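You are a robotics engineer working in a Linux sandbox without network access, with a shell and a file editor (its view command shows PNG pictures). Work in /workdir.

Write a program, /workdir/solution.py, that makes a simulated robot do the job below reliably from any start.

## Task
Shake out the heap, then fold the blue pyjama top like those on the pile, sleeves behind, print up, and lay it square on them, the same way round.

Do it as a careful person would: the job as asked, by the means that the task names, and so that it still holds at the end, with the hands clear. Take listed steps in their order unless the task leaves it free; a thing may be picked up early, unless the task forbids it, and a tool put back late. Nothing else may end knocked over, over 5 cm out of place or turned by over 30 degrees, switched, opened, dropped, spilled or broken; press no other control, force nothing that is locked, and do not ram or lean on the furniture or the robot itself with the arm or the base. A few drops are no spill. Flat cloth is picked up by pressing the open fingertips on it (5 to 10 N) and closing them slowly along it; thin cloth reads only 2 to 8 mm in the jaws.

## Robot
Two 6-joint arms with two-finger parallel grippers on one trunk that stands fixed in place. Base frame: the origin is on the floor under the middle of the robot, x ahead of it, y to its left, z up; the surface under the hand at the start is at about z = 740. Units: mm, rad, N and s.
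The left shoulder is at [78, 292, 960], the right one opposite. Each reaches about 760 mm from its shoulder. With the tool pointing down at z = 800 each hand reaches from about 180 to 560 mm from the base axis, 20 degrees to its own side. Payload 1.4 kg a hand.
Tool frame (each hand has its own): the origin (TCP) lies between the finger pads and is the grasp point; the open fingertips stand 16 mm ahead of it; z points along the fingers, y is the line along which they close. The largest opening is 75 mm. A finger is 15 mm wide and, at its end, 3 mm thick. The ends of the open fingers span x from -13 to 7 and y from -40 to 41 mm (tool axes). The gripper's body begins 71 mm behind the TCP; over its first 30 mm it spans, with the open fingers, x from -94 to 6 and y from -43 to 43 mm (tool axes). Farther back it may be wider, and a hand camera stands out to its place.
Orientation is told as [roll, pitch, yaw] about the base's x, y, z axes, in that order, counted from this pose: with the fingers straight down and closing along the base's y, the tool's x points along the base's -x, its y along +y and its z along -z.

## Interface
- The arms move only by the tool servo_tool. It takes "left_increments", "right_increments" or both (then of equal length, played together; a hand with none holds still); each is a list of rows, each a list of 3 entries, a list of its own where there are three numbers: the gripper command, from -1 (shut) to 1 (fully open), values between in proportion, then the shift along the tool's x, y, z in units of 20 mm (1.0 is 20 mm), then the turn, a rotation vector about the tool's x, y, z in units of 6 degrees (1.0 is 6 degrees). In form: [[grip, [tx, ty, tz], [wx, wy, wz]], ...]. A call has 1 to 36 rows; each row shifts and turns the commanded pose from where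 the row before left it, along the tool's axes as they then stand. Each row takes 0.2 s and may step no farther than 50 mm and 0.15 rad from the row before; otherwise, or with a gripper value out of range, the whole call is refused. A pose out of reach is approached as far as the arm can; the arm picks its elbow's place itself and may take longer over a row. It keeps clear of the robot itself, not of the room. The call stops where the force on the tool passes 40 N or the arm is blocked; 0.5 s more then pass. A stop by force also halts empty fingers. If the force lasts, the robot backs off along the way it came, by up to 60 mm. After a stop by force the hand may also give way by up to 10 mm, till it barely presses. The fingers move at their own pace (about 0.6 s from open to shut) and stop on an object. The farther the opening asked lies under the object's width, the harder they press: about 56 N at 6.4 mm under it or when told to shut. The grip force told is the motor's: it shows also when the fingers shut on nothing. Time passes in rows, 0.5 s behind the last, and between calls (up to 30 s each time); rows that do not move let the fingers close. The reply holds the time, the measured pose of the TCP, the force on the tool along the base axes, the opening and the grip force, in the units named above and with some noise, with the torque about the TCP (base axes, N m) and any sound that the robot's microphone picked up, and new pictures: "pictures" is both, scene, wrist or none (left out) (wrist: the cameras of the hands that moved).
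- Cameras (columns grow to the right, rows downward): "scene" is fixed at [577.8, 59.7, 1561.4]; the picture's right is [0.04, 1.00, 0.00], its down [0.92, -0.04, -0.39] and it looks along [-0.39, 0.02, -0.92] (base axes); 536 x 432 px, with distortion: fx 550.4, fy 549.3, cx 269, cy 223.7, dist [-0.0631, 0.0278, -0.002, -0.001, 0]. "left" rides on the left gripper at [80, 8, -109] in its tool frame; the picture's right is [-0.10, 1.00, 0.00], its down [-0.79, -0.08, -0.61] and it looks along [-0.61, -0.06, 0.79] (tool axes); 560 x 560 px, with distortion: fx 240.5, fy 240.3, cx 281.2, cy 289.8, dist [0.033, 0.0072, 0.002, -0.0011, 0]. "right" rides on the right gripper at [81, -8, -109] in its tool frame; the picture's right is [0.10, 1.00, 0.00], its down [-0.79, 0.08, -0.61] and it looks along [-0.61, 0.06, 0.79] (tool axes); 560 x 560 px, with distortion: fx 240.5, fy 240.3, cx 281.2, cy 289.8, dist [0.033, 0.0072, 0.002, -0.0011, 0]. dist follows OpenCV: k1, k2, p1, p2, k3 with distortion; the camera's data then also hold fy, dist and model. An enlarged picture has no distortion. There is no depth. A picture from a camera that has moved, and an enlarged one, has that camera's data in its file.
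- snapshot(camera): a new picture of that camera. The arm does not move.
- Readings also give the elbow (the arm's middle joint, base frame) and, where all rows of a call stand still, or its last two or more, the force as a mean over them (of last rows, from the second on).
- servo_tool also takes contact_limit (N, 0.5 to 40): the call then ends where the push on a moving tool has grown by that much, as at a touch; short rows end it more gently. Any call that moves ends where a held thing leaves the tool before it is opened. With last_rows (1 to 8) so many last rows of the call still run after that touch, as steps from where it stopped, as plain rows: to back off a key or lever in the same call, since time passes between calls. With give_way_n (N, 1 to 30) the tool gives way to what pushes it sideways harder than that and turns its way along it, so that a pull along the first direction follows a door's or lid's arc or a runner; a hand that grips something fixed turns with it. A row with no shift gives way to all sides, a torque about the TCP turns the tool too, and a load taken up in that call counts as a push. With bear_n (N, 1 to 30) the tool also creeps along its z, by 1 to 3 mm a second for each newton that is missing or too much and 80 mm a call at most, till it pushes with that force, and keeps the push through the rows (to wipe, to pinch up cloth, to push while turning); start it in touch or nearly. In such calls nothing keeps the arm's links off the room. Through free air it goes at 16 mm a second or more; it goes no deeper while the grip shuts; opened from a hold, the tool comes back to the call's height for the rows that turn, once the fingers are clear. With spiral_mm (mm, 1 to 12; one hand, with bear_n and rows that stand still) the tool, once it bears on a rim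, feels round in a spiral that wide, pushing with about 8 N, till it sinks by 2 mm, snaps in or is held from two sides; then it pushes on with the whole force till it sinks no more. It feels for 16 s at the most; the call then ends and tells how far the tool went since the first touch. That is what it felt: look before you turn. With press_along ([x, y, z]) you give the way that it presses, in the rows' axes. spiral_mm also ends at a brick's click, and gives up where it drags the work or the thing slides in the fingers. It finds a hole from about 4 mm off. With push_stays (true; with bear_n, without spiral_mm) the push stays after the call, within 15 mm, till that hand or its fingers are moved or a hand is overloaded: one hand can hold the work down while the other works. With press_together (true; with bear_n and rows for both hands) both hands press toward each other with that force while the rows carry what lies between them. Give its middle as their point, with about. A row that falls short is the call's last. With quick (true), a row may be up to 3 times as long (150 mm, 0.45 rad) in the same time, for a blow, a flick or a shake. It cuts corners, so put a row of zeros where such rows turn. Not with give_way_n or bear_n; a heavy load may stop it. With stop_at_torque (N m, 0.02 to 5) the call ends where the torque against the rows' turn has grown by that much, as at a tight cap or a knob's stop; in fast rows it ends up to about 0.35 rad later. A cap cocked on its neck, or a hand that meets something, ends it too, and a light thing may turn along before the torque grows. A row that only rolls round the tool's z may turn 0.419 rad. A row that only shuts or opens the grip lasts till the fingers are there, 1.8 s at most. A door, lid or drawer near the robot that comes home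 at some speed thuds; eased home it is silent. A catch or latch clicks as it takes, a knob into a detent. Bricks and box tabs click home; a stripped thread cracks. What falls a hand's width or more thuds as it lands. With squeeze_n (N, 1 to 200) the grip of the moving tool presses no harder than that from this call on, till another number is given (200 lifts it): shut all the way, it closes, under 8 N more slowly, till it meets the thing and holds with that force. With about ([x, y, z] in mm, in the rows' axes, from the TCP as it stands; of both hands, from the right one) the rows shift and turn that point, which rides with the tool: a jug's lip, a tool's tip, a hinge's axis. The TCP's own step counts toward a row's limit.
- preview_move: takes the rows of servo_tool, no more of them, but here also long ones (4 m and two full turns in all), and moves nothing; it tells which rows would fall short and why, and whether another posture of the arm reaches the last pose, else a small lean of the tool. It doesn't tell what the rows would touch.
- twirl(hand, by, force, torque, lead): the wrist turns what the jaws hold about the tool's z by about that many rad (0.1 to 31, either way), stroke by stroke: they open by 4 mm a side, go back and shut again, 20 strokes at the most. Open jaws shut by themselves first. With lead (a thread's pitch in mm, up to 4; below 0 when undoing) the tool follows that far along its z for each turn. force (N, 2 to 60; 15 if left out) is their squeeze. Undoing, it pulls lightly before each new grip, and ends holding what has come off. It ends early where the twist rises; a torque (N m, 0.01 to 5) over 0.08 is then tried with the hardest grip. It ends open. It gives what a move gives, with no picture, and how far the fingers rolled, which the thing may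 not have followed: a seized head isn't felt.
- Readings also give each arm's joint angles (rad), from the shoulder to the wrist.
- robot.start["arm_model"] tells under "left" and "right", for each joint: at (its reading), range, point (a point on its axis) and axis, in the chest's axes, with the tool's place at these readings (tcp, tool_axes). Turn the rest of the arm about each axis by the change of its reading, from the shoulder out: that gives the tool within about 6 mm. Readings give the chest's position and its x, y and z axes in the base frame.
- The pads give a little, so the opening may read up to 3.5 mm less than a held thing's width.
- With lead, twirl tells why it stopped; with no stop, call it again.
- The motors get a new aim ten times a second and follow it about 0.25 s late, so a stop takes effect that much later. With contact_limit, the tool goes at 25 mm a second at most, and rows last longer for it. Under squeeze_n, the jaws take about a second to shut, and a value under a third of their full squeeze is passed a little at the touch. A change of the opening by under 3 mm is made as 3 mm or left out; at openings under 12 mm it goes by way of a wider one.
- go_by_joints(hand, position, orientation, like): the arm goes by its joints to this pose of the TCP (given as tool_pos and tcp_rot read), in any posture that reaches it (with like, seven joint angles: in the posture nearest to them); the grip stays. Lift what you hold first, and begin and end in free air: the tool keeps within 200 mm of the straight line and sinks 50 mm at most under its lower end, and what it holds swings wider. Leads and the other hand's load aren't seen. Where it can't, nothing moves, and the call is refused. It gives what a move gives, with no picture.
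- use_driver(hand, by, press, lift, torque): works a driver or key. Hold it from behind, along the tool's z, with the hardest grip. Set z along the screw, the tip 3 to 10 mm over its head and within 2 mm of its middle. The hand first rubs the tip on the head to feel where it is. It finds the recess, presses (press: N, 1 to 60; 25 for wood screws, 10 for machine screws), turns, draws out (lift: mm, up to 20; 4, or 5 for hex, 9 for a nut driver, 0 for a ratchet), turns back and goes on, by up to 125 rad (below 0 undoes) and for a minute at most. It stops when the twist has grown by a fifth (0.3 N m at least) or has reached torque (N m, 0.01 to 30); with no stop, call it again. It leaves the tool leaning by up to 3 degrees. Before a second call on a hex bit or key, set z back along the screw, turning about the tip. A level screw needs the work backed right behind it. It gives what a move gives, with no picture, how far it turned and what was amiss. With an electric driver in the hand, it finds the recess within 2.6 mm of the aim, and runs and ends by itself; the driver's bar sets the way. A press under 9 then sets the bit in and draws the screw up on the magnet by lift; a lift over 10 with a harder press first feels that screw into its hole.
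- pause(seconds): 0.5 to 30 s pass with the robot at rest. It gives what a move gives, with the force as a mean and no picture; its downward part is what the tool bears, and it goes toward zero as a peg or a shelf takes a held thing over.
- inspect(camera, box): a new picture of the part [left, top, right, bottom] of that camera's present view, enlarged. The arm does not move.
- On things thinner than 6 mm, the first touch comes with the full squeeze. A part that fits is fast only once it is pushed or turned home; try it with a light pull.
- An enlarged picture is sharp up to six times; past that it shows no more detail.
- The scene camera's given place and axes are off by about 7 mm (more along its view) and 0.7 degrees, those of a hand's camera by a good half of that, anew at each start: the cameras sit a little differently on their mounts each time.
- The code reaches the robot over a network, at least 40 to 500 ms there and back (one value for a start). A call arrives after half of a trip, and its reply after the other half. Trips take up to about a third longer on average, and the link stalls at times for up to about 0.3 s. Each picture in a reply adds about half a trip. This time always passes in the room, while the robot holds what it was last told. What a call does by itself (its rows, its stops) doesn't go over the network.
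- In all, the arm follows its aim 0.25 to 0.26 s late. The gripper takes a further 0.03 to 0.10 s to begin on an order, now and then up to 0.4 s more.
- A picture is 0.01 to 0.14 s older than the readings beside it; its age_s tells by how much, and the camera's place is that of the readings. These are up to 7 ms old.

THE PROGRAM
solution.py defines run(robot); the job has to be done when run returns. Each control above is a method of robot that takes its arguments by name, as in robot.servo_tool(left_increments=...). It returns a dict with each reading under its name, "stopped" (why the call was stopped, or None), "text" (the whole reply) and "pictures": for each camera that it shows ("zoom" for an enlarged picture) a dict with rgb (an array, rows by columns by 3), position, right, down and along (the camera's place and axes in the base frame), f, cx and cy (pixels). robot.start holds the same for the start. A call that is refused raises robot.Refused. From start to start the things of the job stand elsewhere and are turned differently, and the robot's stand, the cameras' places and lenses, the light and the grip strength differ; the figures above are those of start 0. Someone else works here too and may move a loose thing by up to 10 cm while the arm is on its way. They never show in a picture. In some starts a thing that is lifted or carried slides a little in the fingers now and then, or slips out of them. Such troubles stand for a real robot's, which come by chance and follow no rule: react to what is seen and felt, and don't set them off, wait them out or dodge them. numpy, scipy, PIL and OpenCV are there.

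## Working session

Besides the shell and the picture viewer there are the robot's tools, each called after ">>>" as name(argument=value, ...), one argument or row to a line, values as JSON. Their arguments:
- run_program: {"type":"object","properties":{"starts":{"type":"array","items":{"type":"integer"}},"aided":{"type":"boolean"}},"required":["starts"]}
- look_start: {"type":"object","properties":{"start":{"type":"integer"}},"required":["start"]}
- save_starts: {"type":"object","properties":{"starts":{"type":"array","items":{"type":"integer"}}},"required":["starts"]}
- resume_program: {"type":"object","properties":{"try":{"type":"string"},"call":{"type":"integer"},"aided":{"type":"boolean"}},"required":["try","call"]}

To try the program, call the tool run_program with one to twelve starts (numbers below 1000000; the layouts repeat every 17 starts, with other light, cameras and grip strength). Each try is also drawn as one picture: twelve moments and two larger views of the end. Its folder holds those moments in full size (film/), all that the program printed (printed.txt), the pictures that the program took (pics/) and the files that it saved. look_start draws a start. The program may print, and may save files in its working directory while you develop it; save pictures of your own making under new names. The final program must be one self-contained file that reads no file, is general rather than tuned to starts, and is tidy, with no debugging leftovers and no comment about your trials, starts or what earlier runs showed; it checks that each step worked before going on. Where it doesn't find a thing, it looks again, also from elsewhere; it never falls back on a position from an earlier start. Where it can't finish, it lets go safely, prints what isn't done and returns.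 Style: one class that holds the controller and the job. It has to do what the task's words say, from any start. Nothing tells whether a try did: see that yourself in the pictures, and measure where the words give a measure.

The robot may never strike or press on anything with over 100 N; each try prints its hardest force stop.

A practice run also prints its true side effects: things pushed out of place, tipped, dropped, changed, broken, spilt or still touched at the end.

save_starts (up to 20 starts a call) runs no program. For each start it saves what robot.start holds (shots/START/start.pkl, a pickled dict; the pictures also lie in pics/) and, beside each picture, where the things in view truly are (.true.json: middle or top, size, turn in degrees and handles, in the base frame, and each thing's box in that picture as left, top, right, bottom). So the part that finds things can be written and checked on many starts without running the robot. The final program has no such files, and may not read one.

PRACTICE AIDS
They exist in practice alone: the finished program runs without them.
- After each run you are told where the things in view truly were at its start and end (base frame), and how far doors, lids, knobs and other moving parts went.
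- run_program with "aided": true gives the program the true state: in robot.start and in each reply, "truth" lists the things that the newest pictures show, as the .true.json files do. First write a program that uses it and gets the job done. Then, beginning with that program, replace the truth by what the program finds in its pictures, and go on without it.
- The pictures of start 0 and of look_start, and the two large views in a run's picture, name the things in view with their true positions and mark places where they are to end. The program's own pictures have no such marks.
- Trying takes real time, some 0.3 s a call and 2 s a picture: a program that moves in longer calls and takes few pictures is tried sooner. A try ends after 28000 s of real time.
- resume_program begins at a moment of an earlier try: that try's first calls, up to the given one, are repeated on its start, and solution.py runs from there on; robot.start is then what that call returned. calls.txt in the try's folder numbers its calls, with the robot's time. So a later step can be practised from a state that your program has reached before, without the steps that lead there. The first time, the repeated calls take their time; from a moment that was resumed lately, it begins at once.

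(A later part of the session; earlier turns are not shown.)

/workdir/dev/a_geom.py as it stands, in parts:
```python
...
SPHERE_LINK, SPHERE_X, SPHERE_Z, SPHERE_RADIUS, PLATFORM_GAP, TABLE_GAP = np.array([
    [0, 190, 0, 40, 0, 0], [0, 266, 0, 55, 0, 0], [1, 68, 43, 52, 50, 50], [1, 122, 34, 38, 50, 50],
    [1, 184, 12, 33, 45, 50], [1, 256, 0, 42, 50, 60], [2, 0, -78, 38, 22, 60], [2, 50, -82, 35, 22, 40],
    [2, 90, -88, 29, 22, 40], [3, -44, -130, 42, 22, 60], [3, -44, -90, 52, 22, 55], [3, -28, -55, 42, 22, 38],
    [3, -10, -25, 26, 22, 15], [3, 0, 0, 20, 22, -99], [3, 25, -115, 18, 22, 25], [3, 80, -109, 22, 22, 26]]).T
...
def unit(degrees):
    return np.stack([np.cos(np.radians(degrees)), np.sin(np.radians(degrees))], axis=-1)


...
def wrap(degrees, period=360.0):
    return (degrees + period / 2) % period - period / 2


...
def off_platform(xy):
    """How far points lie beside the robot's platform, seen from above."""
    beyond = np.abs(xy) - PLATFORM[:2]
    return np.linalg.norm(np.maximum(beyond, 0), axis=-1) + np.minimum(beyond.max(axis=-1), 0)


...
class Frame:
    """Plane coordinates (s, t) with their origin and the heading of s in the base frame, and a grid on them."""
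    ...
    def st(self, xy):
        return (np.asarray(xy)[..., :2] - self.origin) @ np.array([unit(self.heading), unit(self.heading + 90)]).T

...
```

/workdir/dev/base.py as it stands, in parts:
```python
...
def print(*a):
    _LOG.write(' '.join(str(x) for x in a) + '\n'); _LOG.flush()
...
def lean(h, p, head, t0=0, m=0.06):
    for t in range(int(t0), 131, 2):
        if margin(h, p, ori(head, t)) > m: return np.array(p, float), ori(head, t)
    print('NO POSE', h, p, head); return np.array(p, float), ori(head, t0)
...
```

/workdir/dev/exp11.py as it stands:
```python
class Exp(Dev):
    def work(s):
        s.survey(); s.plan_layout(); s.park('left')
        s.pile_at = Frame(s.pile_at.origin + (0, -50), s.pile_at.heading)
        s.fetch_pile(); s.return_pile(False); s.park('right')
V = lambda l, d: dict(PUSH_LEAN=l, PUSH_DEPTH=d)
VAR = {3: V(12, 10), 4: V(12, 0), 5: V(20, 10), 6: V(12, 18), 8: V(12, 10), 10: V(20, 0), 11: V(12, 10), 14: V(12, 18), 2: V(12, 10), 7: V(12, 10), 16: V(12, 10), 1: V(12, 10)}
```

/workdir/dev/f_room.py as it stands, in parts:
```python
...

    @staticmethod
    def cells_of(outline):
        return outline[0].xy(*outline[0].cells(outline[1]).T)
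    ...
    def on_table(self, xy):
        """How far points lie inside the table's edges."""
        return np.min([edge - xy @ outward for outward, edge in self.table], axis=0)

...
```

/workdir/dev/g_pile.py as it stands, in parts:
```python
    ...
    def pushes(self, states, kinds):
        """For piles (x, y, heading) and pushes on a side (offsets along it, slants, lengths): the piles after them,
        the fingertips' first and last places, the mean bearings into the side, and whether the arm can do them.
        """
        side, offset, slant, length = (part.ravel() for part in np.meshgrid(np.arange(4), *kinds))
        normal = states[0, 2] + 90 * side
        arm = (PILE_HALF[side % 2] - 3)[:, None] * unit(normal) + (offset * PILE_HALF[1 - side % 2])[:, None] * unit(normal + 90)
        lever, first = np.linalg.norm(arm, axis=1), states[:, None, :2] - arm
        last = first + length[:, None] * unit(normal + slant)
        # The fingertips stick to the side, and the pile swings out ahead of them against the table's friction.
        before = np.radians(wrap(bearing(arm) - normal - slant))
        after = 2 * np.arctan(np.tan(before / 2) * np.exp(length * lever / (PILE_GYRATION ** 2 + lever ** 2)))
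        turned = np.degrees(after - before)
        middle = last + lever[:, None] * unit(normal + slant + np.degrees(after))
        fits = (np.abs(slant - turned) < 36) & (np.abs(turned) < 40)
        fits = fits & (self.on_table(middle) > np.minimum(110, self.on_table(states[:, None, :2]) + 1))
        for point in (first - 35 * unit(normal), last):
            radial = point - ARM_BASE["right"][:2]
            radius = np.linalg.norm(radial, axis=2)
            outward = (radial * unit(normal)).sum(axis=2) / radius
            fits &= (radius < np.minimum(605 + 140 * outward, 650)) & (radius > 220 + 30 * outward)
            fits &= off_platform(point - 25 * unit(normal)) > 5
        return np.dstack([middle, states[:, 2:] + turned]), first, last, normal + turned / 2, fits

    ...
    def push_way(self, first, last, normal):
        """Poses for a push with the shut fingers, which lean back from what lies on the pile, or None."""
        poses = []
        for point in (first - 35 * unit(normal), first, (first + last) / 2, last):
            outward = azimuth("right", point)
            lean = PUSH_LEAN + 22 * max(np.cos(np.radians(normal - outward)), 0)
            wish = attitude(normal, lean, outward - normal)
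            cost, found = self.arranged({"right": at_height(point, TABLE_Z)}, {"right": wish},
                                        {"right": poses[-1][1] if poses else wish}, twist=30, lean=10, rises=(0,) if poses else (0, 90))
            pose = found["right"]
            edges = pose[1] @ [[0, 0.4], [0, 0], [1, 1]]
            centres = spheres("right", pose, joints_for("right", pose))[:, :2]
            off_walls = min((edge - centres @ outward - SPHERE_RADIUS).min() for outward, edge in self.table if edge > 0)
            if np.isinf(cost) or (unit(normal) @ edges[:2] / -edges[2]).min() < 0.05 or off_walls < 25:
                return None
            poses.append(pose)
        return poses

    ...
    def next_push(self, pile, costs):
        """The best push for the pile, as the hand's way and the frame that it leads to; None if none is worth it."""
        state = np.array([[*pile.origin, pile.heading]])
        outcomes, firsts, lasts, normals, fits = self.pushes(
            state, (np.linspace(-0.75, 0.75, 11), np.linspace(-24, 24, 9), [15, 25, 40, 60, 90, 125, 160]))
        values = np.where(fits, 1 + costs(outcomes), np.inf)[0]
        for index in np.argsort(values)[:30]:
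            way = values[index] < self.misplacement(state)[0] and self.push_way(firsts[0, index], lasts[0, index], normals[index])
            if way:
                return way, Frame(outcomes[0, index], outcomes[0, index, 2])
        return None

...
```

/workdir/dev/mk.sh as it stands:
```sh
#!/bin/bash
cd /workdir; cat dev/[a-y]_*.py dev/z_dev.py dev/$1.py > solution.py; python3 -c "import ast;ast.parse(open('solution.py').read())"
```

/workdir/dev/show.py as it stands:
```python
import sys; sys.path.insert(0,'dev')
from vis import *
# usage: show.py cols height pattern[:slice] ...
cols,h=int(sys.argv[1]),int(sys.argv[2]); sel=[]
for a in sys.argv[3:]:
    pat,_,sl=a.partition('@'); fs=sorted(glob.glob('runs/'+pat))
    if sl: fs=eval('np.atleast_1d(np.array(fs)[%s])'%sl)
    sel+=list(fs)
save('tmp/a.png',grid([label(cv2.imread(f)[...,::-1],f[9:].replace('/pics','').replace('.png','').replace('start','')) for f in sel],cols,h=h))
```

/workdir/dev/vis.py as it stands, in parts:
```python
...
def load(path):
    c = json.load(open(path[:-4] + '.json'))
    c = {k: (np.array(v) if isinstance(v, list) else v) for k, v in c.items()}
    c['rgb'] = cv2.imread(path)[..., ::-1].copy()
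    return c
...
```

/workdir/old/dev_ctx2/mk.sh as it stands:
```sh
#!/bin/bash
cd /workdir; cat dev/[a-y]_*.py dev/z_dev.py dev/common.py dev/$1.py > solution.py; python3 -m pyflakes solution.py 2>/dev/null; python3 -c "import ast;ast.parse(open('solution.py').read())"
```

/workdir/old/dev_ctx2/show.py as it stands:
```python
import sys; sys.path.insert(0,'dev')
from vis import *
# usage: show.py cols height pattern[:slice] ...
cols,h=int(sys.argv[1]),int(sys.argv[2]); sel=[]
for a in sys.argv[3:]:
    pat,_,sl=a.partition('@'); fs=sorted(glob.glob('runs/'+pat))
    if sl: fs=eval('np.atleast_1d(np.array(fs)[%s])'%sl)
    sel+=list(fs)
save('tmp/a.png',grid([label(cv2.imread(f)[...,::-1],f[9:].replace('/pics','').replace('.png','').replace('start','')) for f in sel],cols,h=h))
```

```bash
cd /workdir && python3 - <<'E'
p='dev/g_pile.py'; s=open(p).read()
s=s.replace("np.minimum(110, self.on_table(states[:, None, :2]) + 1))","np.minimum(75, self.on_table(states[:, None, :2]) + 1))")
s=s.replace("            fits &= off_platform(point - 25 * unit(normal)) > 5","""            fits &= (off_platform(point - 25 * unit(normal)) > 5) & (self.on_table(point) > 10)
            fits &= self.off_walls(point - 30 * unit(normal) + 50 * radial / radius[..., None]) > 90""")
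s=s.replace("""            off_walls = min((edge - centres @ outward - SPHERE_RADIUS).min() for outward, edge in self.table if edge > 0)
""","").replace("or off_walls < 25:","or (self.off_walls(centres) - SPHERE_RADIUS).min() < 15:")
s=s.replace("""        for index in np.argsort(values)[:30]:
""","""        best = values.reshape(44, -1).argmin(axis=1) + np.arange(0, len(values), len(values) // 44)
        for index in best[np.argsort(values[best])]:
""")
open(p,'w').write(s)
p='dev/f_room.py'; s=open(p).read()
s=s.replace('''    @staticmethod
    def off_pile(''','''    def off_walls(self, xy):
        """How far points lie from the table's edges that face away from the robot; a wall may stand there."""
        return np.min([edge - xy @ outward for outward, edge in self.table if edge > 0], axis=0)

    @staticmethod
    def off_pile(''')
open(p,'w').write(s)
E
(OMP_NUM_THREADS=1 python3 tmp/pushsim.py '[1,2,7,16]' 0 &  OMP_NUM_THREADS=1 python3 tmp/pushsim.py '[9,8,11,5]' 0; wait)
```

```text
9 39.3 13 :90>151/-72 :160>278/-51 :40>310/-47 :25>338/-44 :15>322/-45 :15>337/-44 :15>324/-44 :15>346/-43 :15>333/-44 :15>327/-50 :15>335/-49 :15>325/-50 :15>342/-50 :25>330/-51 cpu 2
9 39.3 13 :60>155/-83 :40>122/-72 :160>247/-54 :60>313/-50 :15>324/-47 :15>328/-45 :15>312/-46 :15>329/-45 :15>314/-46 :15>335/-46 :15>330/-49 :15>334/-51 :15>322/-52 :15>316/-47 cpu 2
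9 39.3 13 :90>148/-72 :125>249/-51 :90>333/-43 :15>333/-43 :15>355/-40 :15>339/-41 :15>325/-42 :15>331/-45 :15>321/-46 :15>334/-45 :15>323/-46 :15>341/-45 :15>326/-46 :15>321/-41 cpu 2
8 7.1 6 :160>481/-70 :160>307/-76 :160>214/-48 :160>97/-28 :60>78/-18 :90>14/-2 end(0) cpu 2
8 7.1 8 3:160>215/-111 5:15>233/-113 3:160>374/-89 :125>258/-81 :160>178/-51 :160>89/-20 :90>35/-6 :40>6/-3 end(0) cpu 2
8 7.1 5 :160>476/-66 :160>319/-72 :160>195/-45 :160>82/-13 :90>3/-1 end(0) cpu 2
11 7.5 9 2:160>265/-108 4:60>209/-111 4:15>223/-113 2:160>360/-91 :160>270/-60 :160>142/-41 :160>51/-1 :40>14/-1 :25>12/-0 end(0) cpu 2
11 7.5 7 2:160>274/-114 2:160>407/-89 :160>262/-79 :160>163/-46 :125>78/-21 :125>15/15 :40>14/3 end(0) cpu 2
11 7.5 7 3:160>251/-107 3:25>270/-109 1:160>385/-89 :160>235/-75 :160>127/-48 :160>27/-9 :40>18/-4 end(0) cpu 2
5 7.1 5 1:125>574/-57 :160>419/-55 :160>278/-46 :160>129/-34 :160>12/-2 end(0) cpu 2
5 7.1 6 1:90>544/-60 :160>391/-50 1:125>278/-58 :160>160/-31 :160>30/-3 :40>8/4 end(0) cpu 2
5 7.1 5 1:160>336/-60 1:90>308/-38 :160>181/-8 :160>36/-6 :60>18/6 end(0) cpu 2
1 7.7 5 1:125>563/-70 :160>413/-65 :160>271/-50 :160>134/-26 :160>7/-1 end(0) cpu 6
1 7.7 5 1:160>530/-70 :160>399/-50 :160>263/-19 :160>98/-14 :125>19/2 end(0) cpu 6
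1 7.7 6 2:160>539/-63 :160>396/-42 :160>264/-61 :160>151/-29 :160>30/-10 2:25>27/-7 end(0) cpu 6
2 14.9 8 :40>589/-7 :60>621/-9 :90>643/-0 1:125>565/-13 :160>425/-25 :160>280/-29 :160>142/-7 :160>20/-4 end(0) cpu 3
2 14.9 8 3:40>592/-1 :60>609/-11 :90>616/-5 :160>469/-17 :160>333/-13 :160>188/-4 :160>23/-2 :25>5/1 end(0) cpu 3
2 14.9 9 2:40>594/-2 1:60>622/-8 :90>629/-4 3:60>590/-4 :160>471/-19 :160>343/-21 :160>191/-13 :160>45/3 :40>9/-1 end(0) cpu 3
7 9.7 8 2:160>605/-51 :160>487/-49 :160>367/-24 :160>243/-9 :90>162/-7 1:90>92/-11 5:25>92/-6 :90>11/2 end(0) cpu 3
7 9.7 8 2:160>594/-44 :160>494/-46 1:160>366/-22 :160>236/-11 :160>153/4 :60>161/3 1:160>21/10 :40>15/5 end(0) cpu 3
7 9.7 7 2:160>594/-55 :160>475/-54 :160>342/-35 :160>213/-15 :160>85/-10 6:25>78/-7 :90>4/4 end(0) cpu 3
16 11.0 6 :125>612/-43 :160>478/-42 2:160>347/-15 :160>240/2 :160>96/-6 :90>12/-4 end(0) cpu 3
16 11.0 7 :125>611/-39 :160>480/-48 1:160>378/-41 :160>232/-35 :160>112/-14 :125>22/-5 :25>13/1 end(0) cpu 3
16 11.0 6 1:90>605/-40 1:160>495/-56 :160>366/-58 :160>220/-34 :160>121/2 :125>15/0 end(0) cpu 3
```

```bash
cd /workdir && sed -i 's/np.minimum(605 + 140 \* outward, 650)/np.minimum(595 + 140 * outward, 650)/; s/-edges\[2\]).min() < 0.05/-edges[2]).min() < -0.03/' dev/g_pile.py && sed -i 's/s.pile_at.origin + (0, -50)/s.pile_at.origin + (0, -30)/' dev/exp11.py && dev/mk.sh exp11; for k in 3 2 7 16 ; do OMP_NUM_THREADS=1 python3 dev/fake.py $k;  done
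```

```text
3 t 66 gap [180.   0.] pushes 4 []
2 t 193 gap [234.   0.] pushes 16 ["EXC Unfinished('the pile is 373 mm and 1 degrees from where it lay') [('run', 1318), ('work', 1325), ('return_pile', 1102)]"]
7 t 118 gap [141.  37.] pushes 8 []
16 t 97 gap [187.   0.] pushes 6 []
```

>>> run_program(
  starts=[3,4,5,6,8,10,11,14,2,7,16,1],
  aided=true,
)

```text
start 3: the program ran to its end; ended at 119 s after 48 calls; force stops 0; side effects: pyjama pile was pushed out of place; picture: runs/025_start3/film.png
truly, at the start (base frame, mm): blue pyjama top middle [360.0, 139.0, 771.0], its own corners (two of the hem, then the upper outer ends) [[291.0, 101.0, 741.0], [354.0, 139.0, 742.0], [447.0, 66.0, 741.0], [280.0, 186.0, 741.0]], the middle of its top edge [447.0, 151.0, 745.0], 21% lying open
truly, at the end (base frame, mm): blue pyjama top middle [360.0, 139.0, 771.0], its own corners (two of the hem, then the upper outer ends) [[291.0, 101.0, 741.0], [354.0, 139.0, 742.0], [447.0, 66.0, 741.0], [280.0, 186.0, 741.0]], the middle of its top edge [447.0, 151.0, 745.0], 21% lying open; folded orange pyjama top middle [441.0, -417.0, 771.0], turned -139.0 degrees; folded green pyjama top middle [417.0, -404.0, 750.0], turned -145.0 degrees

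start 4: the program ran to its end; ended at 105 s after 50 calls; force stops 0; side effects: none; picture: runs/025_start4/film.png
truly, at the start (base frame, mm): blue pyjama top middle [475.0, 56.0, 771.0], its own corners (two of the hem, then the upper outer ends) [[398.0, 42.0, 741.0], [470.0, 58.0, 742.0], [536.0, -40.0, 741.0], [414.0, 126.0, 741.0]], the middle of its top edge [562.0, 40.0, 745.0], 21% lying open
truly, at the end (base frame, mm): blue pyjama top middle [475.0, 56.0, 771.0], its own corners (two of the hem, then the upper outer ends) [[398.0, 42.0, 741.0], [470.0, 58.0, 742.0], [536.0, -40.0, 741.0], [414.0, 126.0, 741.0]], the middle of its top edge [562.0, 40.0, 745.0], 21% lying open

start 5: the program ran to its end; ended at 379 s after 159 calls; force stops 14, the hardest at 40 N; side effects: pyjama pile was pushed out of place; picture: runs/025_start5/film.png
truly, at the start (base frame, mm): blue pyjama top middle [436.0, 78.0, 771.0], its own corners (two of the hem, then the upper outer ends) [[358.0, 70.0, 741.0], [431.0, 80.0, 742.0], [488.0, -23.0, 741.0], [381.0, 153.0, 741.0]], the middle of its top edge [521.0, 55.0, 745.0], 20% lying open
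truly, at the end (base frame, mm): blue pyjama top middle [439.0, -21.0, 761.0], its own corners (two of the hem, then the upper outer ends) [[363.0, 44.0, 742.0], [418.0, 1.0, 741.0], [436.0, -196.0, 741.0], [413.0, 142.0, 741.0]], the middle of its top edge [543.0, -51.0, 742.0], 34% lying open; folded orange pyjama top middle [419.0, -394.0, 771.0], turned -175.0 degrees; folded green pyjama top middle [418.0, -403.0, 750.0], turned -176.0 degrees

start 6: the program ran to its end; ended at 238 s after 110 calls; force stops 17, the hardest at 47 N; side effects: pyjama pile was pushed out of place; picture: runs/025_start6/film.png
truly, at the start (base frame, mm): blue pyjama top middle [521.0, 175.0, 771.0], its own corners (two of the hem, then the upper outer ends) [[443.0, 182.0, 741.0], [516.0, 178.0, 742.0], [553.0, 66.0, 741.0], [481.0, 259.0, 741.0]], the middle of its top edge [600.0, 136.0, 745.0], 21% lying open
truly, at the end (base frame, mm): blue pyjama top middle [521.0, 175.0, 771.0], its own corners (two of the hem, then the upper outer ends) [[443.0, 182.0, 741.0], [516.0, 178.0, 742.0], [553.0, 66.0, 741.0], [481.0, 259.0, 741.0]], the middle of its top edge [600.0, 136.0, 745.0], 21% lying open; folded orange pyjama top middle [496.0, -261.0, 771.0], turned -138.0 degrees; folded green pyjama top middle [491.0, -254.0, 750.0], turned -141.0 degrees

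start 8: the program ran to its end; ended at 87 s after 35 calls; force stops 0; side effects: pyjama pile was pushed out of place; picture: runs/025_start8/film.png
truly, at the start (base frame, mm): blue pyjama top middle [493.0, 34.0, 771.0], its own corners (two of the hem, then the upper outer ends) [[421.0, 4.0, 741.0], [488.0, 35.0, 742.0], [572.0, -48.0, 741.0], [419.0, 90.0, 741.0]], the middle of its top edge [582.0, 36.0, 745.0], 21% lying open
truly, at the end (base frame, mm): blue pyjama top middle [493.0, 34.0, 771.0], its own corners (two of the hem, then the upper outer ends) [[421.0, 4.0, 741.0], [488.0, 35.0, 742.0], [572.0, -48.0, 741.0], [419.0, 90.0, 741.0]], the middle of its top edge [582.0, 36.0, 745.0], 21% lying open; folded orange pyjama top middle [521.0, -312.0, 771.0], turned -73.0 degrees; folded green pyjama top middle [527.0, -320.0, 750.0], turned -89.0 degrees

start 10: the program ran to its end; ended at 114 s after 50 calls; force stops 1, the hardest at 40 N; side effects: none; picture: runs/025_start10/film.png
truly, at the start (base frame, mm): blue pyjama top middle [433.0, 95.0, 771.0], its own corners (two of the hem, then the upper outer ends) [[355.0, 85.0, 741.0], [427.0, 97.0, 742.0], [487.0, -5.0, 741.0], [376.0, 168.0, 741.0]], the middle of its top edge [519.0, 74.0, 745.0], 20% lying open
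truly, at the end (base frame, mm): blue pyjama top middle [433.0, 95.0, 771.0], its own corners (two of the hem, then the upper outer ends) [[355.0, 85.0, 741.0], [427.0, 97.0, 742.0], [487.0, -5.0, 741.0], [376.0, 168.0, 741.0]], the middle of its top edge [519.0, 74.0, 745.0], 20% lying open

start 11: the program ran to its end; ended at 255 s after 125 calls; force stops 3, the hardest at 40 N; side effects: none; picture: runs/025_start11/film.png
truly, at the start (base frame, mm): blue pyjama top middle [452.0, 57.0, 771.0], its own corners (two of the hem, then the upper outer ends) [[374.0, 61.0, 741.0], [447.0, 60.0, 742.0], [489.0, -50.0, 741.0], [409.0, 140.0, 741.0]], the middle of its top edge [533.0, 22.0, 745.0], 21% lying open
truly, at the end (base frame, mm): blue pyjama top middle [452.0, 52.0, 770.0], its own corners (two of the hem, then the upper outer ends) [[374.0, 61.0, 741.0], [448.0, 56.0, 741.0], [489.0, -68.0, 741.0], [409.0, 140.0, 741.0]], the middle of its top edge [534.0, 17.0, 745.0], 22% lying open

start 14: the program ran to its end; ended at 146 s after 68 calls; force stops 3, the hardest at 40 N; side effects: none; picture: runs/025_start14/film.png
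truly, at the start (base frame, mm): blue pyjama top middle [373.0, 100.0, 771.0], its own corners (two of the hem, then the upper outer ends) [[295.0, 90.0, 741.0], [367.0, 102.0, 742.0], [428.0, 1.0, 741.0], [315.0, 173.0, 741.0]], the middle of its top edge [459.0, 79.0, 745.0], 20% lying open
truly, at the end (base frame, mm): blue pyjama top middle [373.0, 100.0, 771.0], its own corners (two of the hem, then the upper outer ends) [[295.0, 90.0, 741.0], [367.0, 102.0, 742.0], [428.0, 1.0, 741.0], [315.0, 173.0, 741.0]], the middle of its top edge [459.0, 79.0, 745.0], 20% lying open

start 2: the program ran to its end; ended at 34 s after 11 calls; force stops 0; side effects: none; picture: runs/025_start2/film.png
truly, at the start (base frame, mm): blue pyjama top middle [428.0, 15.0, 771.0], its own corners (two of the hem, then the upper outer ends) [[379.0, 75.0, 741.0], [427.0, 20.0, 742.0], [373.0, -85.0, 741.0], [461.0, 102.0, 741.0]], the middle of its top edge [456.0, -69.0, 745.0], 21% lying open
truly, at the end (base frame, mm): blue pyjama top middle [428.0, 15.0, 771.0], its own corners (two of the hem, then the upper outer ends) [[379.0, 75.0, 741.0], [427.0, 20.0, 742.0], [373.0, -85.0, 741.0], [461.0, 102.0, 741.0]], the middle of its top edge [456.0, -69.0, 745.0], 21% lying open

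start 7: the program ran to its end; ended at 35 s after 10 calls; force stops 0; side effects: none; picture: runs/025_start7/film.png
truly, at the start (base frame, mm): blue pyjama top middle [496.0, 72.0, 771.0], its own corners (two of the hem, then the upper outer ends) [[459.0, 140.0, 741.0], [496.0, 77.0, 742.0], [422.0, -15.0, 741.0], [544.0, 151.0, 741.0]], the middle of its top edge [507.0, -16.0, 745.0], 20% lying open
truly, at the end (base frame, mm): blue pyjama top middle [496.0, 72.0, 771.0], its own corners (two of the hem, then the upper outer ends) [[459.0, 140.0, 741.0], [496.0, 77.0, 742.0], [422.0, -15.0, 741.0], [544.0, 151.0, 741.0]], the middle of its top edge [507.0, -16.0, 745.0], 20% lying open

start 16: the program ran to its end; ended at 228 s after 114 calls; force stops 15, the hardest at 47 N; side effects: pyjama pile was pushed out of place; picture: runs/025_start16/film.png
truly, at the start (base frame, mm): blue pyjama top middle [383.0, -106.0, 771.0], its own corners (two of the hem, then the upper outer ends) [[341.0, -41.0, 741.0], [383.0, -101.0, 742.0], [317.0, -198.0, 741.0], [425.0, -24.0, 741.0]], the middle of its top edge [401.0, -193.0, 745.0], 20% lying open
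truly, at the end (base frame, mm): blue pyjama top middle [349.0, -58.0, 770.0], its own corners (two of the hem, then the upper outer ends) [[335.0, 11.0, 741.0], [352.0, -63.0, 746.0], [253.0, -120.0, 741.0], [421.0, 1.0, 741.0]], the middle of its top edge [333.0, -137.0, 746.0], 20% lying open; folded orange pyjama top middle [458.0, -197.0, 771.0], turned -163.0 degrees; folded green pyjama top middle [461.0, -203.0, 750.0], turned -161.0 degrees

start 1: the program ran to its end; ended at 34 s after 10 calls; force stops 0; side effects: none; picture: runs/025_start1/film.png
truly, at the start (base frame, mm): blue pyjama top middle [393.0, -330.0, 771.0], its own corners (two of the hem, then the upper outer ends) [[326.0, -289.0, 741.0], [390.0, -325.0, 742.0], [373.0, -442.0, 741.0], [395.0, -238.0, 741.0]], the middle of its top edge [446.0, -401.0, 745.0], 21% lying open
truly, at the end (base frame, mm): blue pyjama top middle [393.0, -330.0, 771.0], its own corners (two of the hem, then the upper outer ends) [[326.0, -289.0, 741.0], [390.0, -325.0, 742.0], [373.0, -442.0, 741.0], [395.0, -238.0, 741.0]], the middle of its top edge [446.0, -401.0, 745.0], 21% lying open
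```

```bash
cd /workdir && for s in 1 2 7; do tail -3 runs/025_start$s/log.txt | cut -c1-250; done; sed 's/ (the readings are from after the stop); the commanded pose is now the measured one//; s/(right hand): the force on the tool passed its limit//' runs/025_start6/log.txt | cut -c1-200 | sed -n 12,75p
```

```text
t 30.4 real 40  | l [ 227  467 1130] e[ 0 -2  1] F[-1 -1 -2] g75.0 | r [ 212 -481 1130] e[1 0 1] F[ 0 -2  2] g75.0
t 34.1 real 44  | l [ 265  182 1130] e[-1 -1  0] F[2 0 2] g75.0 | r [ 296 -300 1130] e[-1 -2  0] F[ 0 -1  1] g75.0
EXC Unfinished('the pile is not to be seen') [('run', 1318), ('work', 1323), ('survey', 797), ('see_pile', 1302), ('see_pile', 851), ('search', 813)]
t 30.4 real 38  | r [  98 -613 1082] e[ 3  2 -1] F[-1  3 -3] g75.0
t 33.8 real 41  | l [ 266  181 1130] e[ 2 -2  0] F[3 0 2] g75.0 | r [ 296 -300 1130] e[ 1  1 -3] F[2 0 5] g75.0
EXC Unfinished('the pile is not to be seen') [('run', 1318), ('work', 1323), ('survey', 797), ('see_pile', 1302), ('see_pile', 851), ('search', 813)]
t 30.9 real 39  | l [ 228  468 1130] e[0 1 0] F[ 0 -2 -3] g75.0 | r [ 211 -480 1130] e[ 1 -4  0] F[ 1 -3  4] g75.0
t 34.9 real 43  | l [ 266  181 1130] e[-1  0 -1] F[1 1 0] g75.0 | r [ 296 -300 1130] e[3 0 1] F[ 1 -2  1] g75.0
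EXC Unfinished('the pile is not to be seen') [('run', 1318), ('work', 1323), ('survey', 797), ('see_pile', 1302), ('see_pile', 851), ('search', 813)]
t 23.8 real 33  | r [ 436 -456  803] e[ 1 -2  8] F[ 0 -1  2] g74.9
t 25.4 real 34  | r [ 436 -456  755] e[ 5 -3 34] F[-2 -1 16] g74.9
t 29.2 real 39  | r [ 478 -237  754] e[  9 -21  34] F[ 4 -5 15] g74.9
t 30.2 real 40  | r [ 474 -220  754] e[ 12 -23  34] F[ 2 -6 15] g74.9
t 31.9 real 42  | r [ 486 -243  859] e[-1 -1 -9] F[-2 -1 -2] g74.9
t 34.6 real 45  | r [ 420 -249 1029] e[ 2  0 -8] F[ 1  0 -1] g74.9
PILE true [ 492. -258.] -50.0 seen [-6.4  6.3] 1 green [-5.8  0.9] -2.0
t 35.9 real 47  | r [ 433 -256 1029] e[-1  1  2] F[-6  0 -5] g74.9
PILE true [ 492. -258.] -50.0 seen [-5.7  3.3] 1 green [-5.8  0.9] -2.0
pile at [ 490.9 -251.5] -49 off [ 65.3 202. ] -52
push to [ 539.8 -282.6] -28
t 40.0 real 55  | r [ 330 -200  847] e[-1  0 -2] F[6 1 0] g0.0
t 41.2 real 56  | r [ 330 -200  772] e[3 0 3] F[ 0 -1  3] g0.0
t 42.9 real 57  | r [ 331 -200  739] e[-3  0 16] F[-11  -5  28] g0.0
t 45.5 real 59 ['stopped in row 10  at 43 N'] | r [ 399 -288  738] e[-74  89  19] F[-2 -2  3] g0.0
PUSH [ 336.7 -192.5  743.9] [ 364.2 -214.3  742.1] [ 408.1 -292.8  743.4] [ 330.5 -200.3  742.4]
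t 47.8 real 61  | r [ 314 -185  856] e[ 3 -2 -3] F[-5 -6  0] g0.0
t 50.4 real 63  | r [ 448 -286 1038] e[-1  3 -2] F[7 1 2] g74.9
PILE true [ 492. -258.] -50.0 seen [-0.3  8.7] 0 green [-5.8  0.9] -2.0
pile at [ 498.5 -252.2] -50 off [ 72.7 200.8] -54
push to [ 546.5 -284.5] -29
t 53.0 real 64  | r [ 336 -181  844] e[5 0 1] F[1 0 2] g0.0
t 54.2 real 65  | r [ 336 -181  769] e[8 1 1] F[-2  1  3] g0.0
t 55.9 real 66  | r [ 336 -181  736] e[ 8  1 18] F[-6  3 14] g0.0
t 58.3 real 67 ['stopped in row 10  at 42 N'] | r [ 406 -287  738] e[-63  97  19] F[-1  0  0] g0.0
PUSH [ 345.7 -189.5  744. ] [ 372.6 -211.9  742.3] [ 414.6 -291.5  743.3] [ 348.7 -189.5  741.8]
t 60.6 real 69  | r [ 325 -167  850] e[ 5 -3 -4] F[-1 -3 -1] g0.0
t 63.4 real 71  | r [ 454 -287 1038] e[-2  6 -1] F[-4 -1 -6] g74.9
PILE true [ 492. -258.] -50.0 seen [-2.9  6.2] 1 green [-5.8  0.9] -2.0
pile at [ 494.9 -251.8] -49 off [ 69.2 201.5] -53
push to [ 543.5 -283.3] -28
t 65.9 real 72  | r [ 334 -183  847] e[ 5 -1 -5] F[3 0 0] g0.0
t 67.1 real 73  | r [ 334 -183  772] e[11 -1  1] F[-1  1  3] g0.0
t 68.7 real 74  | r [ 334 -183  739] e[12 -1 17] F[-6  2 17] g0.0
t 70.7 real 75 ['stopped in row 7  at 40 N'] | r [ 403 -288  738] e[-52  97  19] F[0 1 1] g0.0
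PUSH [ 341.2 -191.6  744.3] [ 368.4 -213.6  742.6] [ 411.7 -292.5  743.4] [ 358.6 -194.   743.9]
t 72.4 real 76  | r [ 336 -168  853] e[ 2  0 -2] F[-1 -3  0] g0.0
t 75.0 real 78  | r [ 451 -286 1038] e[-1 -2 -8] F[-4  1 -4] g74.9
PILE true [ 492. -258.] -50.0 seen [-1.3  5.4] 1 green [-5.8  0.9] -2.0
pile at [ 495.3 -253.5] -49 off [ 69.5 199.8] -53
push to [ 543.9 -285. ] -28
t 77.7 real 79  | r [ 336 -184  845] e[3 3 2] F[0 0 2] g0.0
t 78.9 real 80  | r [ 336 -184  770] e[5 4 2] F[0 1 4] g0.0
t 80.5 real 81  | r [ 336 -184  737] e[ 6  6 18] F[-5  1 12] g0.0
t 83.1 real 82 ['stopped in row 10  at 44 N'] | r [ 403 -290  738] e[-65 105  19] F[0 0 1] g0.0
PUSH [ 341.6 -193.3  743.5] [ 368.8 -215.2  742.5] [ 412.1 -294.2  743.4] [ 344.3 -184.3  741.7]
t 85.3 real 83  | r [ 325 -161  852] e[ 5 -3 -4] F[ 0 -1  0] g0.0
t 88.0 real 85  | r [ 452 -288 1038] e[-1  7 -1] F[-1  0 -2] g74.6
PILE true [ 492. -258.] -50.0 seen [-2.5  4.6] 0 green [-5.8  0.9] -2.0
pile at [ 493.9 -253.2] -50 off [ 68.1 200.2] -54
push to [ 542.  -285.4] -29
t 90.4 real 87  | r [ 335 -182  847] e[ 5 -1 -5] F[2 0 0] g0.0
t 91.6 real 87  | r [ 335 -182  772] e[11  0  2] F[0 1 2] g0.0
t 93.2 real 88  | r [ 335 -182  739] e[12  0 17] F[-5  0 16] g0.0
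t 96.1 real 90 ['stopped in row 12  at 44 N'] | r [ 401 -288  738] e[-54 100  19] F[-1  1  1] g0.0
PUSH [ 341.2 -190.5  744.3] [ 368.1 -212.9  742.6] [ 410.1 -292.5  743.3] [ 353.2 -187.2  741.8]
t 98.2 real 91  | r [ 330 -166  852] e[ 5 -4 -4] F[-2 -5  2] g0.0
t 100.8 real 93  | r [ 450 -288 1038] e[ 0  5 -2] F[3 0 0] g74.9
PILE true [ 492. -258.] -50.0 seen [-1.7  5.3] 0 green [-5.8  0.9] -2.0
pile at [ 494.9 -253.3] -50 off [ 69.1 200. ] -54
push to [ 543.  -285.6] -29
t 103.4 real 95  | r [ 335 -182  846] e[ 7 -2  1] F[1 0 1] g0.0
t 104.6 real 95  | r [ 335 -182  771] e[11 -2  1] F[-1  0  3] g0.0
t 106.2 real 96  | r [ 335 -182  738] e[12 -2 18] F[-6  2 15] g0.0
```

```bash
cd /workdir && for s in 3 8 4; do echo == $s; sed 's/ (the readings are from after the stop); the commanded pose is now the measured one//; s/(right hand): the force on the tool passed its limit//' runs/025_start$s/log.txt | cut -c1-200 | grep -v 'g7[45]' | tail -42; done
```

```text
== 3
PILE true [ 482. -243.] -58.0 seen [ 6.  -0.4] 0 green [-5.1 -6.3] -1.0
pile at [ 484.9 -248.3] -58 off [-41.5 283.4] -27
push to [ 429.3 -149.1] -75
t 45.7 real 55  | r [ 540 -386  846] e[-4  0  6] F[ 2 -1  1] g0.0
t 47.1 real 56  | r [ 540 -386  771] e[ 1 -1  9] F[ 2 -1  3] g0.0
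t 48.8 real 56  | r [ 540 -386  746] e[ 2 -2 10] F[ 7 -2  1] g0.0
t 52.0 real 59  | r [ 443 -264  746] e[ 29 -18   8] F[ 8 -3  5] g0.0
t 53.6 real 61  | r [ 413 -245  746] e[ 30 -13   8] F[ 6 -4  4] g0.0
PUSH [ 546.  -382.4  740.9] [ 531.9 -350.3  740.3] [ 445.1 -260.4  740.6] [ 446.9 -255.6  739.1]
t 55.4 real 62  | r [ 450 -278  855] e[-4 -1 -6] F[ 0  0 -3] g0.0
PILE true [ 428. -131.] -80.0 seen [8.2 5.1] 1 green [10.2  0.2] -2.0
pile at [ 434.4 -138.1] -79 off [-141.4  351.8] -48
push to [ 376.5 -283.2] -90
t 60.4 real 65  | r [473  17 847] e[-8 -1  2] F[-6 -5 -1] g0.0
t 61.9 real 66  | r [473  17 772] e[-1  3  8] F[-4 -4  2] g0.0
t 63.5 real 67  | r [473  17 747] e[ 0  4 10] F[-4 -2  4] g0.0
t 67.2 real 70  | r [ 443 -169  746] e[19 24  9] F[4 6 3] g0.0
t 68.8 real 71  | r [ 423 -194  746] e[28 28  9] F[6 7 5] g0.0
PUSH [480.2  19.3 742.2] [483.6 -15.5 741. ] [ 446.5 -171.1  740.5] [ 456.4 -167.4  739.8]
t 70.7 real 73  | r [ 449 -146  856] e[  0   2 -11] F[-3 -2 -2] g0.0
PILE true [ 365. -273.] 266.0 seen [5.3 6.3] 0 green [ 0.3 -5. ] -1.0
pile at [ 370.9 -278.7] -94 off [-123.6  198.6] -63
push to [ 413.7 -384.5] -60
t 75.6 real 76  | r [ 298 -127  848] e[0 2 2] F[0 0 2] g0.0
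t 77.1 real 77  | r [ 298 -127  773] e[0 4 5] F[-1 -1  2] g0.0
t 78.7 real 78  | r [ 298 -127  748] e[0 4 9] F[-1 -2  6] g0.0
t 82.3 real 80  | r [ 293 -318  746] e[36 63  8] F[ 2 15 14] g0.0
t 83.5 real 82 ["right hand out of reach, approached as far as the arm can: row 2 (row 2: the arm would meet the robot's body; short by 9.0 mm and 0.0 rad)"] | r [ 263 -348  746] e[63 76  8] F[ 2 15 1
PUSH [ 299.6 -128.7  741.5] [ 307.5 -162.9  740.6] [ 297.1 -322.5  740.8] [ 332.4 -272.2  738.9]
t 85.7 real 83  | r [ 324 -252  855] e[-32 -36 -24] F[ 2  2 -3] g0.0
t 87.8 real 85 ['right hand out of reach, approached as far as the arm can: row 6 (row 6: joint 4 at its end (1 is at the shoulder); short by 26.0 mm and 0.035 rad)'] | r [ 385 -378 1019] e[ -4  22 -3
PILE true [ 404. -374.] -71.0 seen [3.8 1.5] -1 green [ 0.6 -1.3] -2.0
pile at [ 406.7 -377.1] -72 off [-42.3 132.7] -41
push to [ 415.5 -397.9] -62
t 90.8 real 87  | r [ 291 -257  848] e[-3 -1  6] F[4 2 0] g0.0
t 92.2 real 87  | r [ 291 -257  773] e[3 3 8] F[-1 -1  3] g0.0
t 93.8 real 88  | r [ 291 -257  748] e[1 3 9] F[1 0 2] g0.0
t 96.7 real 90  | r [ 295 -326  746] e[ 8 30  9] F[-3  7 12] g0.0
t 97.8 real 91 ["right hand out of reach, approached as far as the arm can: row 2 (row 2: the arm would meet the robot's body; short by 4.0 mm and 0.0 rad)"] | r [ 286 -356  746] e[18 49  9] F[ 2 14 1
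PUSH [ 291.7 -260.2  742.2] [ 305.2 -292.5  740.8] [ 300.8 -332.3  741.8] [ 310.6 -310.7  740.4]
t 98.9 real 93 ["right hand out of reach, approached as far as the arm can: row 1 (row 1: the arm would meet the robot's body; short by 6.0 mm and 0.052 rad)"] | r [ 303 -291  857] e[  -6  -44 -101] F
EXC Unfinished('the pile is not to be seen') [('run', 1318), ('work', 1325), ('return_pile', 1099), ('see_pile', 1302), ('see_pile', 851), ('search', 813)]
== 8
8 {'PUSH_LEAN': 12, 'PUSH_DEPTH': 10}
PILE true [ 491. -574.] 26.0 seen [-16.8   2.2] 1 green [-3.6  1.8] -2.0
LAYOUT (array([ 475., -579.]), 27) (array([500., -10.]), 0) (array([530., 126.]), -55) (array([ 480., -210.]), -60) [915, 348, -215, 949]
PILE true [ 491. -574.] 26.0 seen [-16.3   1.6] 2 green [-3.6  1.8] -2.0
PILE true [ 516. -247.] -42.0 seen [-11.4  -9.7] 1 green [-9.8  1.9] -2.0
PILE true [ 516. -247.] -42.0 seen [-5.3 -9.3] 0 green [-9.8  1.9] -2.0
pile at [ 505.9 -250.4] -42 off [174.8 280.5] -69
push to [ 528.5 -209.3] -19
t 43.1 real 59  | r [ 485 -409  846] e[1 0 4] F[-9  4  0] g0.0
t 44.3 real 60  | r [ 485 -409  771] e[ 3 -1  8] F[1 0 2] g0.0
t 45.7 real 60  | r [ 485 -409  746] e[ 4 -2 11] F[ 2 -1  3] g0.0
t 48.5 real 63  | r [ 575 -328  746] e[ -1 -10  12] F[ 1 -2  2] g0.0
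t 49.5 real 64  | r [ 576 -318  746] e[  0 -18  12] F[ 2 -5  4] g0.0
PUSH [ 489.9 -406.   740.8] [ 507.7 -375.8  741.1] [ 580.8 -323.4  741.6] [ 581.6 -331.8  743.4]
t 51.3 real 65  | r [ 564 -353  858] e[ -3   3 -13] F[-3  0 -3] g0.0
PILE true [ 521. -213.] -19.0 seen [-12.6  -6.3] 0 green [-3.1 -9.5] -15.0
pile at [ 507.  -214.8] -19 off [191.7 311.7] -45
push to [ 507.2 -316.2] 5
t 55.9 real 68  | r [487 -77 846] e[-4 -3  3] F[-6 -3  0] g0.0
t 57.1 real 69  | r [487 -77 771] e[1 1 8] F[ 0 -1  1] g0.0
t 58.5 real 72  | r [487 -77 746] e[ 2  2 12] F[-3 -3  4] g0.0
t 61.5 real 77  | r [ 445 -227  746] e[22 29 10] F[5 6 4] g0.0
t 62.9 real 79  | r [ 421 -257  746] e[30 27 10] F[6 6 4] g0.0
PUSH [491.9 -76.8 740.8] [ 487.8 -111.6  740.5] [ 447.4 -229.9  740.6] [ 455.7 -231.5  741. ]
t 64.7 real 80  | r [ 453 -210  857] e[-1  0 -7] F[-5 -1 -1] g0.0
EXC Unfinished('the pile is not to be seen') [('run', 1318), ('work', 1325), ('return_pile', 1099), ('see_pile', 1302), ('see_pile', 851), ('search', 813)]
== 4
PILE true [ 480. -378.] -71.0 seen [4.  7.2] -1 green [ 4.4 -2.6] -2.0
pile at [ 488.1 -379.4] -72 off [-36.9 221.9] -46
push to [ 514.7 -446.7] -54
t 53.3 real 61  | r [ 405 -247  846] e[1 2 6] F[2 0 2] g0.0
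t 54.5 real 61  | r [ 405 -247  771] e[1 2 6] F[-4 -2  2] g0.0
t 55.7 real 62  | r [ 405 -247  756] e[1 2 5] F[0 0 1] g0.0
t 58.4 real 64  | r [ 421 -366  756] e[ 0 11 -1] F[2 3 2] g0.0
t 59.4 real 65  | r [ 420 -377  756] e[0 8 0] F[3 2 0] g0.0
PUSH [ 410.1 -251.4  741. ] [ 426.  -282.6  741.3] [ 426.7 -372.6  742.4] [ 426.2 -375.2  742. ]
t 60.8 real 66  | r [ 411 -351  856] e[-3  2 -7] F[ 0  1 -3] g0.0
PILE true [ 514. -447.] -51.0 seen [1.3 3.2] 0 green [-5.  -6.2] -3.0
pile at [ 517.2 -446. ] -51 off [ 18.5 174.8] -25
push to [ 549.7 -375.7] -21
t 65.6 real 70  | r [ 473 -597  847] e[-4  3  5] F[1 0 0] g0.0
t 66.8 real 70  | r [ 473 -597  772] e[ 1 -2 10] F[0 0 1] g0.0
t 68.0 real 71  | r [ 473 -597  757] e[ 1 -2 10] F[1 0 1] g0.0
t 71.0 real 73  | r [ 588 -493  756] e[-2 -6  6] F[0 0 1] g0.0
t 72.0 real 75  | r [ 590 -486  756] e[ 0 -7  4] F[ 1 -2  0] g0.0
PUSH [ 479.3 -598.6  741.8] [ 499.9 -570.3  741.2] [ 597.2 -491.8  743.1] [ 599.  -492.7  747.4]
t 73.8 real 76  | r [ 576 -509  861] e[ -3   2 -13] F[11 -7  0] g0.0
PILE true [ 539. -366.] -17.0 seen [4.  2.6] 1 green [-3.2 -3.1] -3.0
pile at [ 543.6 -364.7] -16 off [  6.5 259.5] 10
push to [ 473.9 -507.5] -23
t 78.7 real 79  | r [ 591 -247  845] e[0 1 5] F[9 2 1] g0.0
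t 79.8 real 80  | r [ 591 -247  770] e[ 2  3 10] F[1 0 2] g0.0
t 81.0 real 81  | r [ 591 -247  755] e[2 2 9] F[-1  0  2] g0.0
t 84.6 real 84  | r [ 522 -426  756] e[3 4 2] F[-1  2 -1] g0.0
t 85.7 real 85  | r [ 520 -430  756] e[2 6 0] F[7 1 1] g0.0
PUSH [ 597.7 -248.8  740.4] [ 586.  -281.8  740.2] [ 524.9 -429.6  740.1] [ 524.2 -428.   740. ]
t 87.3 real 86  | r [ 526 -406  856] e[ -4   1 -11] F[-1  1 -2] g0.0
PILE true [ 486. -511.] -12.0 seen [2.3 2.2] 1 green [-1.1 -4.3] -3.0
pile at [ 488.7 -509.3] -11 off [ 20.6 105.4] 15
push to [ 420.5 -603.1] -27
t 91.9 real 91  | r [ 563 -393  847] e[0 1 8] F[1 0 1] g0.0
t 93.1 real 92  | r [ 563 -393  772] e[ 2  1 11] F[-4  0  2] g0.0
t 94.3 real 92  | r [ 563 -393  757] e[ 2  1 11] F[0 0 2] g0.0
t 97.3 real 95  | r [ 504 -540  756] e[5 6 7] F[-6  4  1] g0.0
t 98.3 real 96  | r [ 499 -546  756] e[4 6 4] F[-3  3  1] g0.0
PUSH [ 568.5 -396.6  741.9] [ 557.1 -429.7  741.1] [ 507.7 -544.5  740.6] [ 507.1 -543.7  744.2]
t 100.1 real 97  | r [ 509 -520  860] e[ -3   2 -11] F[ 6 -2 -2] g0.0
PILE true [ 427. -609.] -25.0 seen [-0.7  6.4] -1 green [-3.9  3.7] -4.0
pile at [ 429.  -602.9] -26 off [ 8.1 -4.9] 0
```

```bash
cd /workdir && cat > tmp/trk.py <<'E'
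exec(open('/workdir/dev/off.py').read())
for f in sorted(glob.glob(f'runs/{sys.argv[1]}_start*/track.pkl')):
    T=pickle.load(open(f,'rb')); print(f)
    for (_,o0,g0,q0),(p,o1,g1,q1) in zip(T,T[1:]):
        if p is None: continue
        a,b,c,e,R=p; n=(b-a)[:2]; n/=np.linalg.norm(n); G0,G1,O0,O1=[Frame(x,x[2]) for x in (g0,g1,o0,o1)]
        if np.linalg.norm(g1-g0)<3: continue
        ed=R@[[0,0.4],[0,0],[1,1]]; lean=np.degrees(np.arctan(n@ed[:2]/-ed[2]))
        sh=np.r_[G1.st(o1[:2])-G0.st(o0[:2]),wrap(o1[2]-g1[2]-o0[2]+g0[2])]
        print('  r%3d first'%np.linalg.norm(b[:2]-(60,-300)),G0.st(b).round(),'end',G1.st(e).round(),'z %.0f'%e[2],'lean',lean.round(),'len %.0f'%np.linalg.norm(e-b),'turn %.0f'%wrap(g1[2]-g0[2]),'o0',np.r_[G0.st(o0[:2]),wrap(o0[2]-g0[2])].round(),'shear',sh.round(),'***' if np.abs(sh).max()>5 else '')
E
python3 tmp/trk.py 025
```

```text
runs/025_start10/track.pkl
  r458 first [-114.   41.] end [-127.   45.] z 743 lean [29. 19.] len 98 turn 2 o0 [ 2. -3.  3.] shear [-2.  3.  0.] 
  r334 first [-112.  -66.] end [-99. -73.] z 751 lean [38. 19.] len 128 turn 28 o0 [0. 0. 3.] shear [ 3. -3.  1.] 
  r575 first [ 93. -79.] end [ 92. -82.] z 745 lean [24. 16.] len 124 turn 35 o0 [ 3. -3.  4.] shear [-5.  4. -1.] 
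  r530 first [ 8. 98.] end [ 11. 105.] z 741 lean [16. 24.] len 157 turn -1 o0 [-2.  1.  3.] shear [-0.  3.  1.] 
  r523 first [ -5. 103.] end [ -2. 100.] z 742 lean [32. 19.] len 156 turn 20 o0 [-2.  4.  4.] shear [-2. -8.  1.] ***
runs/025_start11/track.pkl
  r455 first [107. -87.] end [129. -75.] z 741 lean [21. 11.] len 78 turn 15 o0 [10. -1.  2.] shear [-8.  7.  9.] ***
  r471 first [-43.  86.] end [-30.  78.] z 739 lean [12. 15.] len 155 turn 35 o0 [ 2.  7. 11.] shear [ -5. -11.   1.] ***
  r498 first [64. 91.] end [ 66. 101.] z 742 lean [19. 12.] len 169 turn -38 o0 [-3. -5. 12.] shear [ 3. -6. -3.] ***
  r338 first [-95.  65.] end [-89. 101.] z 740 lean [24. 12.] len 93 turn 30 o0 [  0. -10.   9.] shear [-9.  7. -2.] ***
  r406 first [-36.  81.] end [-39.  78.] z 744 lean [28. 11.] len 66 turn 12 o0 [-9. -3.  7.] shear [-1. -2.  0.] 
runs/025_start14/track.pkl
  r484 first [-110.   60.] end [-119.   61.] z 741 lean [17. 12.] len 155 turn -17 o0 [ 3. -1.  3.] shear [-6. -6.  1.] ***
  r370 first [-112.  -31.] end [-128.  -26.] z 743 lean [26. 11.] len 42 turn 1 o0 [-4. -7.  4.] shear [-0. -1. -1.] 
  r426 first [-111.   16.] end [-123.   23.] z 744 lean [24. 11.] len 57 turn -7 o0 [-4. -8.  3.] shear [-0.  5.  0.] 
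  r406 first [-111.  -12.] end [-117.  -27.] z 744 lean [26. 11.] len 139 turn 9 o0 [-4. -3.  3.] shear [ 0. -9. -1.] ***
  r541 first [  79. -113.] end [104. -88.] z 748 lean [25. 14.] len 39 turn 1 o0 [ -4. -12.   2.] shear [-4.  8.  4.] ***
  r554 first [ 83. -95.] end [111. -92.] z 750 lean [25. 16.] len 44 turn 8 o0 [-8. -4.  6.] shear [1. 6. 3.] ***
  r569 first [ 85. -89.] end [124. -66.] z 748 lean [21. 15.] len 96 turn 17 o0 [-7.  2.  9.] shear [3. 8. 5.] ***
  r497 first [-81.  80.] end [-63.  80.] z 743 lean [12. 12.] len 115 turn 26 o0 [-4. 10. 14.] shear [ 0. -9.  0.] ***
runs/025_start16/track.pkl
  r460 first [117. -76.] end [111. -82.] z 741 lean [12. 23.] len 76 turn -14 o0 [ 3. -5.  3.] shear [-9.  5. -5.] ***
  r526 first [108.  49.] end [124.  50.] z 741 lean [11. 16.] len 73 turn 10 o0 [-5. -0. -2.] shear [-2. -1.  0.] 
runs/025_start3/track.pkl
  r474 first [123.  -6.] end [116.   1.] z 739 lean [12. 19.] len 127 turn -23 o0 [5. 6. 1.] shear [-15.  -7.   1.] ***
  r510 first [-117.   70.] end [-114.   87.] z 740 lean [12. 17.] len 154 turn -13 o0 [-10.  -1.   2.] shear [10.  6. -1.] ***
  r282 first [-105.  -62.] end [-119.  -37.] z 739 lean [18. 12.] len 112 turn 22 o0 [-0.  5.  1.] shear [-0. -4.  1.] 
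runs/025_start4/track.pkl
  r463 first [-104.   78.] end [-106.   69.] z 741 lean [20. 11.] len 126 turn -13 o0 [5. 4. 2.] shear [-9. -2.  0.] ***
  r366 first [-111.  -21.] end [-105.  -22.] z 742 lean [25. 11.] len 93 turn 19 o0 [-4.  2.  2.] shear [9. 4. 1.] ***
  r516 first [ 96. -77.] end [103. -95.] z 747 lean [21. 15.] len 126 turn 34 o0 [5. 6. 3.] shear [-2. -3.  0.] 
  r526 first [18. 98.] end [16. 94.] z 740 lean [12. 17.] len 159 turn 5 o0 [3. 3. 3.] shear [-2.  1.  0.] 
  r513 first [ 49. 101.] end [43. 93.] z 744 lean [12. 14.] len 124 turn -14 o0 [1. 4. 3.] shear [ 3. -8.  1.] ***
runs/025_start5/track.pkl
  r474 first [114. -12.] end [101. -17.] z 740 lean [19. 27.] len 124 turn -27 o0 [8. 4. 2.] shear [-14.  -4.  -2.] ***
  r507 first [-121.   44.] end [-130.   45.] z 742 lean [19. 24.] len 156 turn 1 o0 [-6. -1.  0.] shear [-7.  3.  1.] ***
  r358 first [-129.    2.] end [-137.    8.] z 741 lean [26. 19.] len 14 turn 0 o0 [-12.   2.   1.] shear [ 3. -0.  0.] 
  r342 first [-125.  -10.] end [-134.    3.] z 742 lean [31. 19.] len 30 turn 0 o0 [-10.   2.   1.] shear [ 1.  1. -1.] 
  r342 first [-124.   -7.] end [-134.   -0.] z 742 lean [32. 19.] len 7 turn 0 o0 [-9.  3.  0.] shear [0. 0. 1.] 
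  r340 first [-126.   -8.] end [-134.    0.] z 742 lean [33. 19.] len 12 turn 0 o0 [-9.  3.  1.] shear [-0. -1.  0.] 
runs/025_start6/track.pkl
runs/025_start8/track.pkl
  r454 first [  93. -100.] end [117. -55.] z 743 lean [22. 11.] len 86 turn 10 o0 [10. -2.  2.] shear [-9. 12. 13.] ***
```

```bash
cd /workdir
ls runs/025_start{1,2,7,8}/pics | grep right.png | tr '\n' ' '; python3 dev/show.py 6 300 '025_start1/pics/*right.png@4:' '025_start2/pics/*right.png@4:' '025_start7/pics/*right.png@4:' '025_start8/pics/*right.png@-6:'
```

```text
000_right.png 001_right.png 002_right.png 004_right.png 005_right.png 007_right.png 008_right.png 009_right.png 011_right.png 012_right.png 014_right.png 000_right.png 001_right.png 002_right.png 004_right.png 005_right.png 007_right.png 008_right.png 009_right.png 011_right.png 012_right.png 013_right.png 015_right.png 000_right.png 001_right.png 002_right.png 004_right.png 005_right.png 007_right.png 008_right.png 009_right.png 011_right.png 012_right.png 014_right.png 000_right.png 001_right.png 002_right.png 004_right.png 005_right.png 008_right.png 017_right.png 019_right.png 028_right.png 037_right.png 039_right.png 040_right.png 042_right.png 043_right.png 045_right.png 046_right.png 048_right.png 
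```

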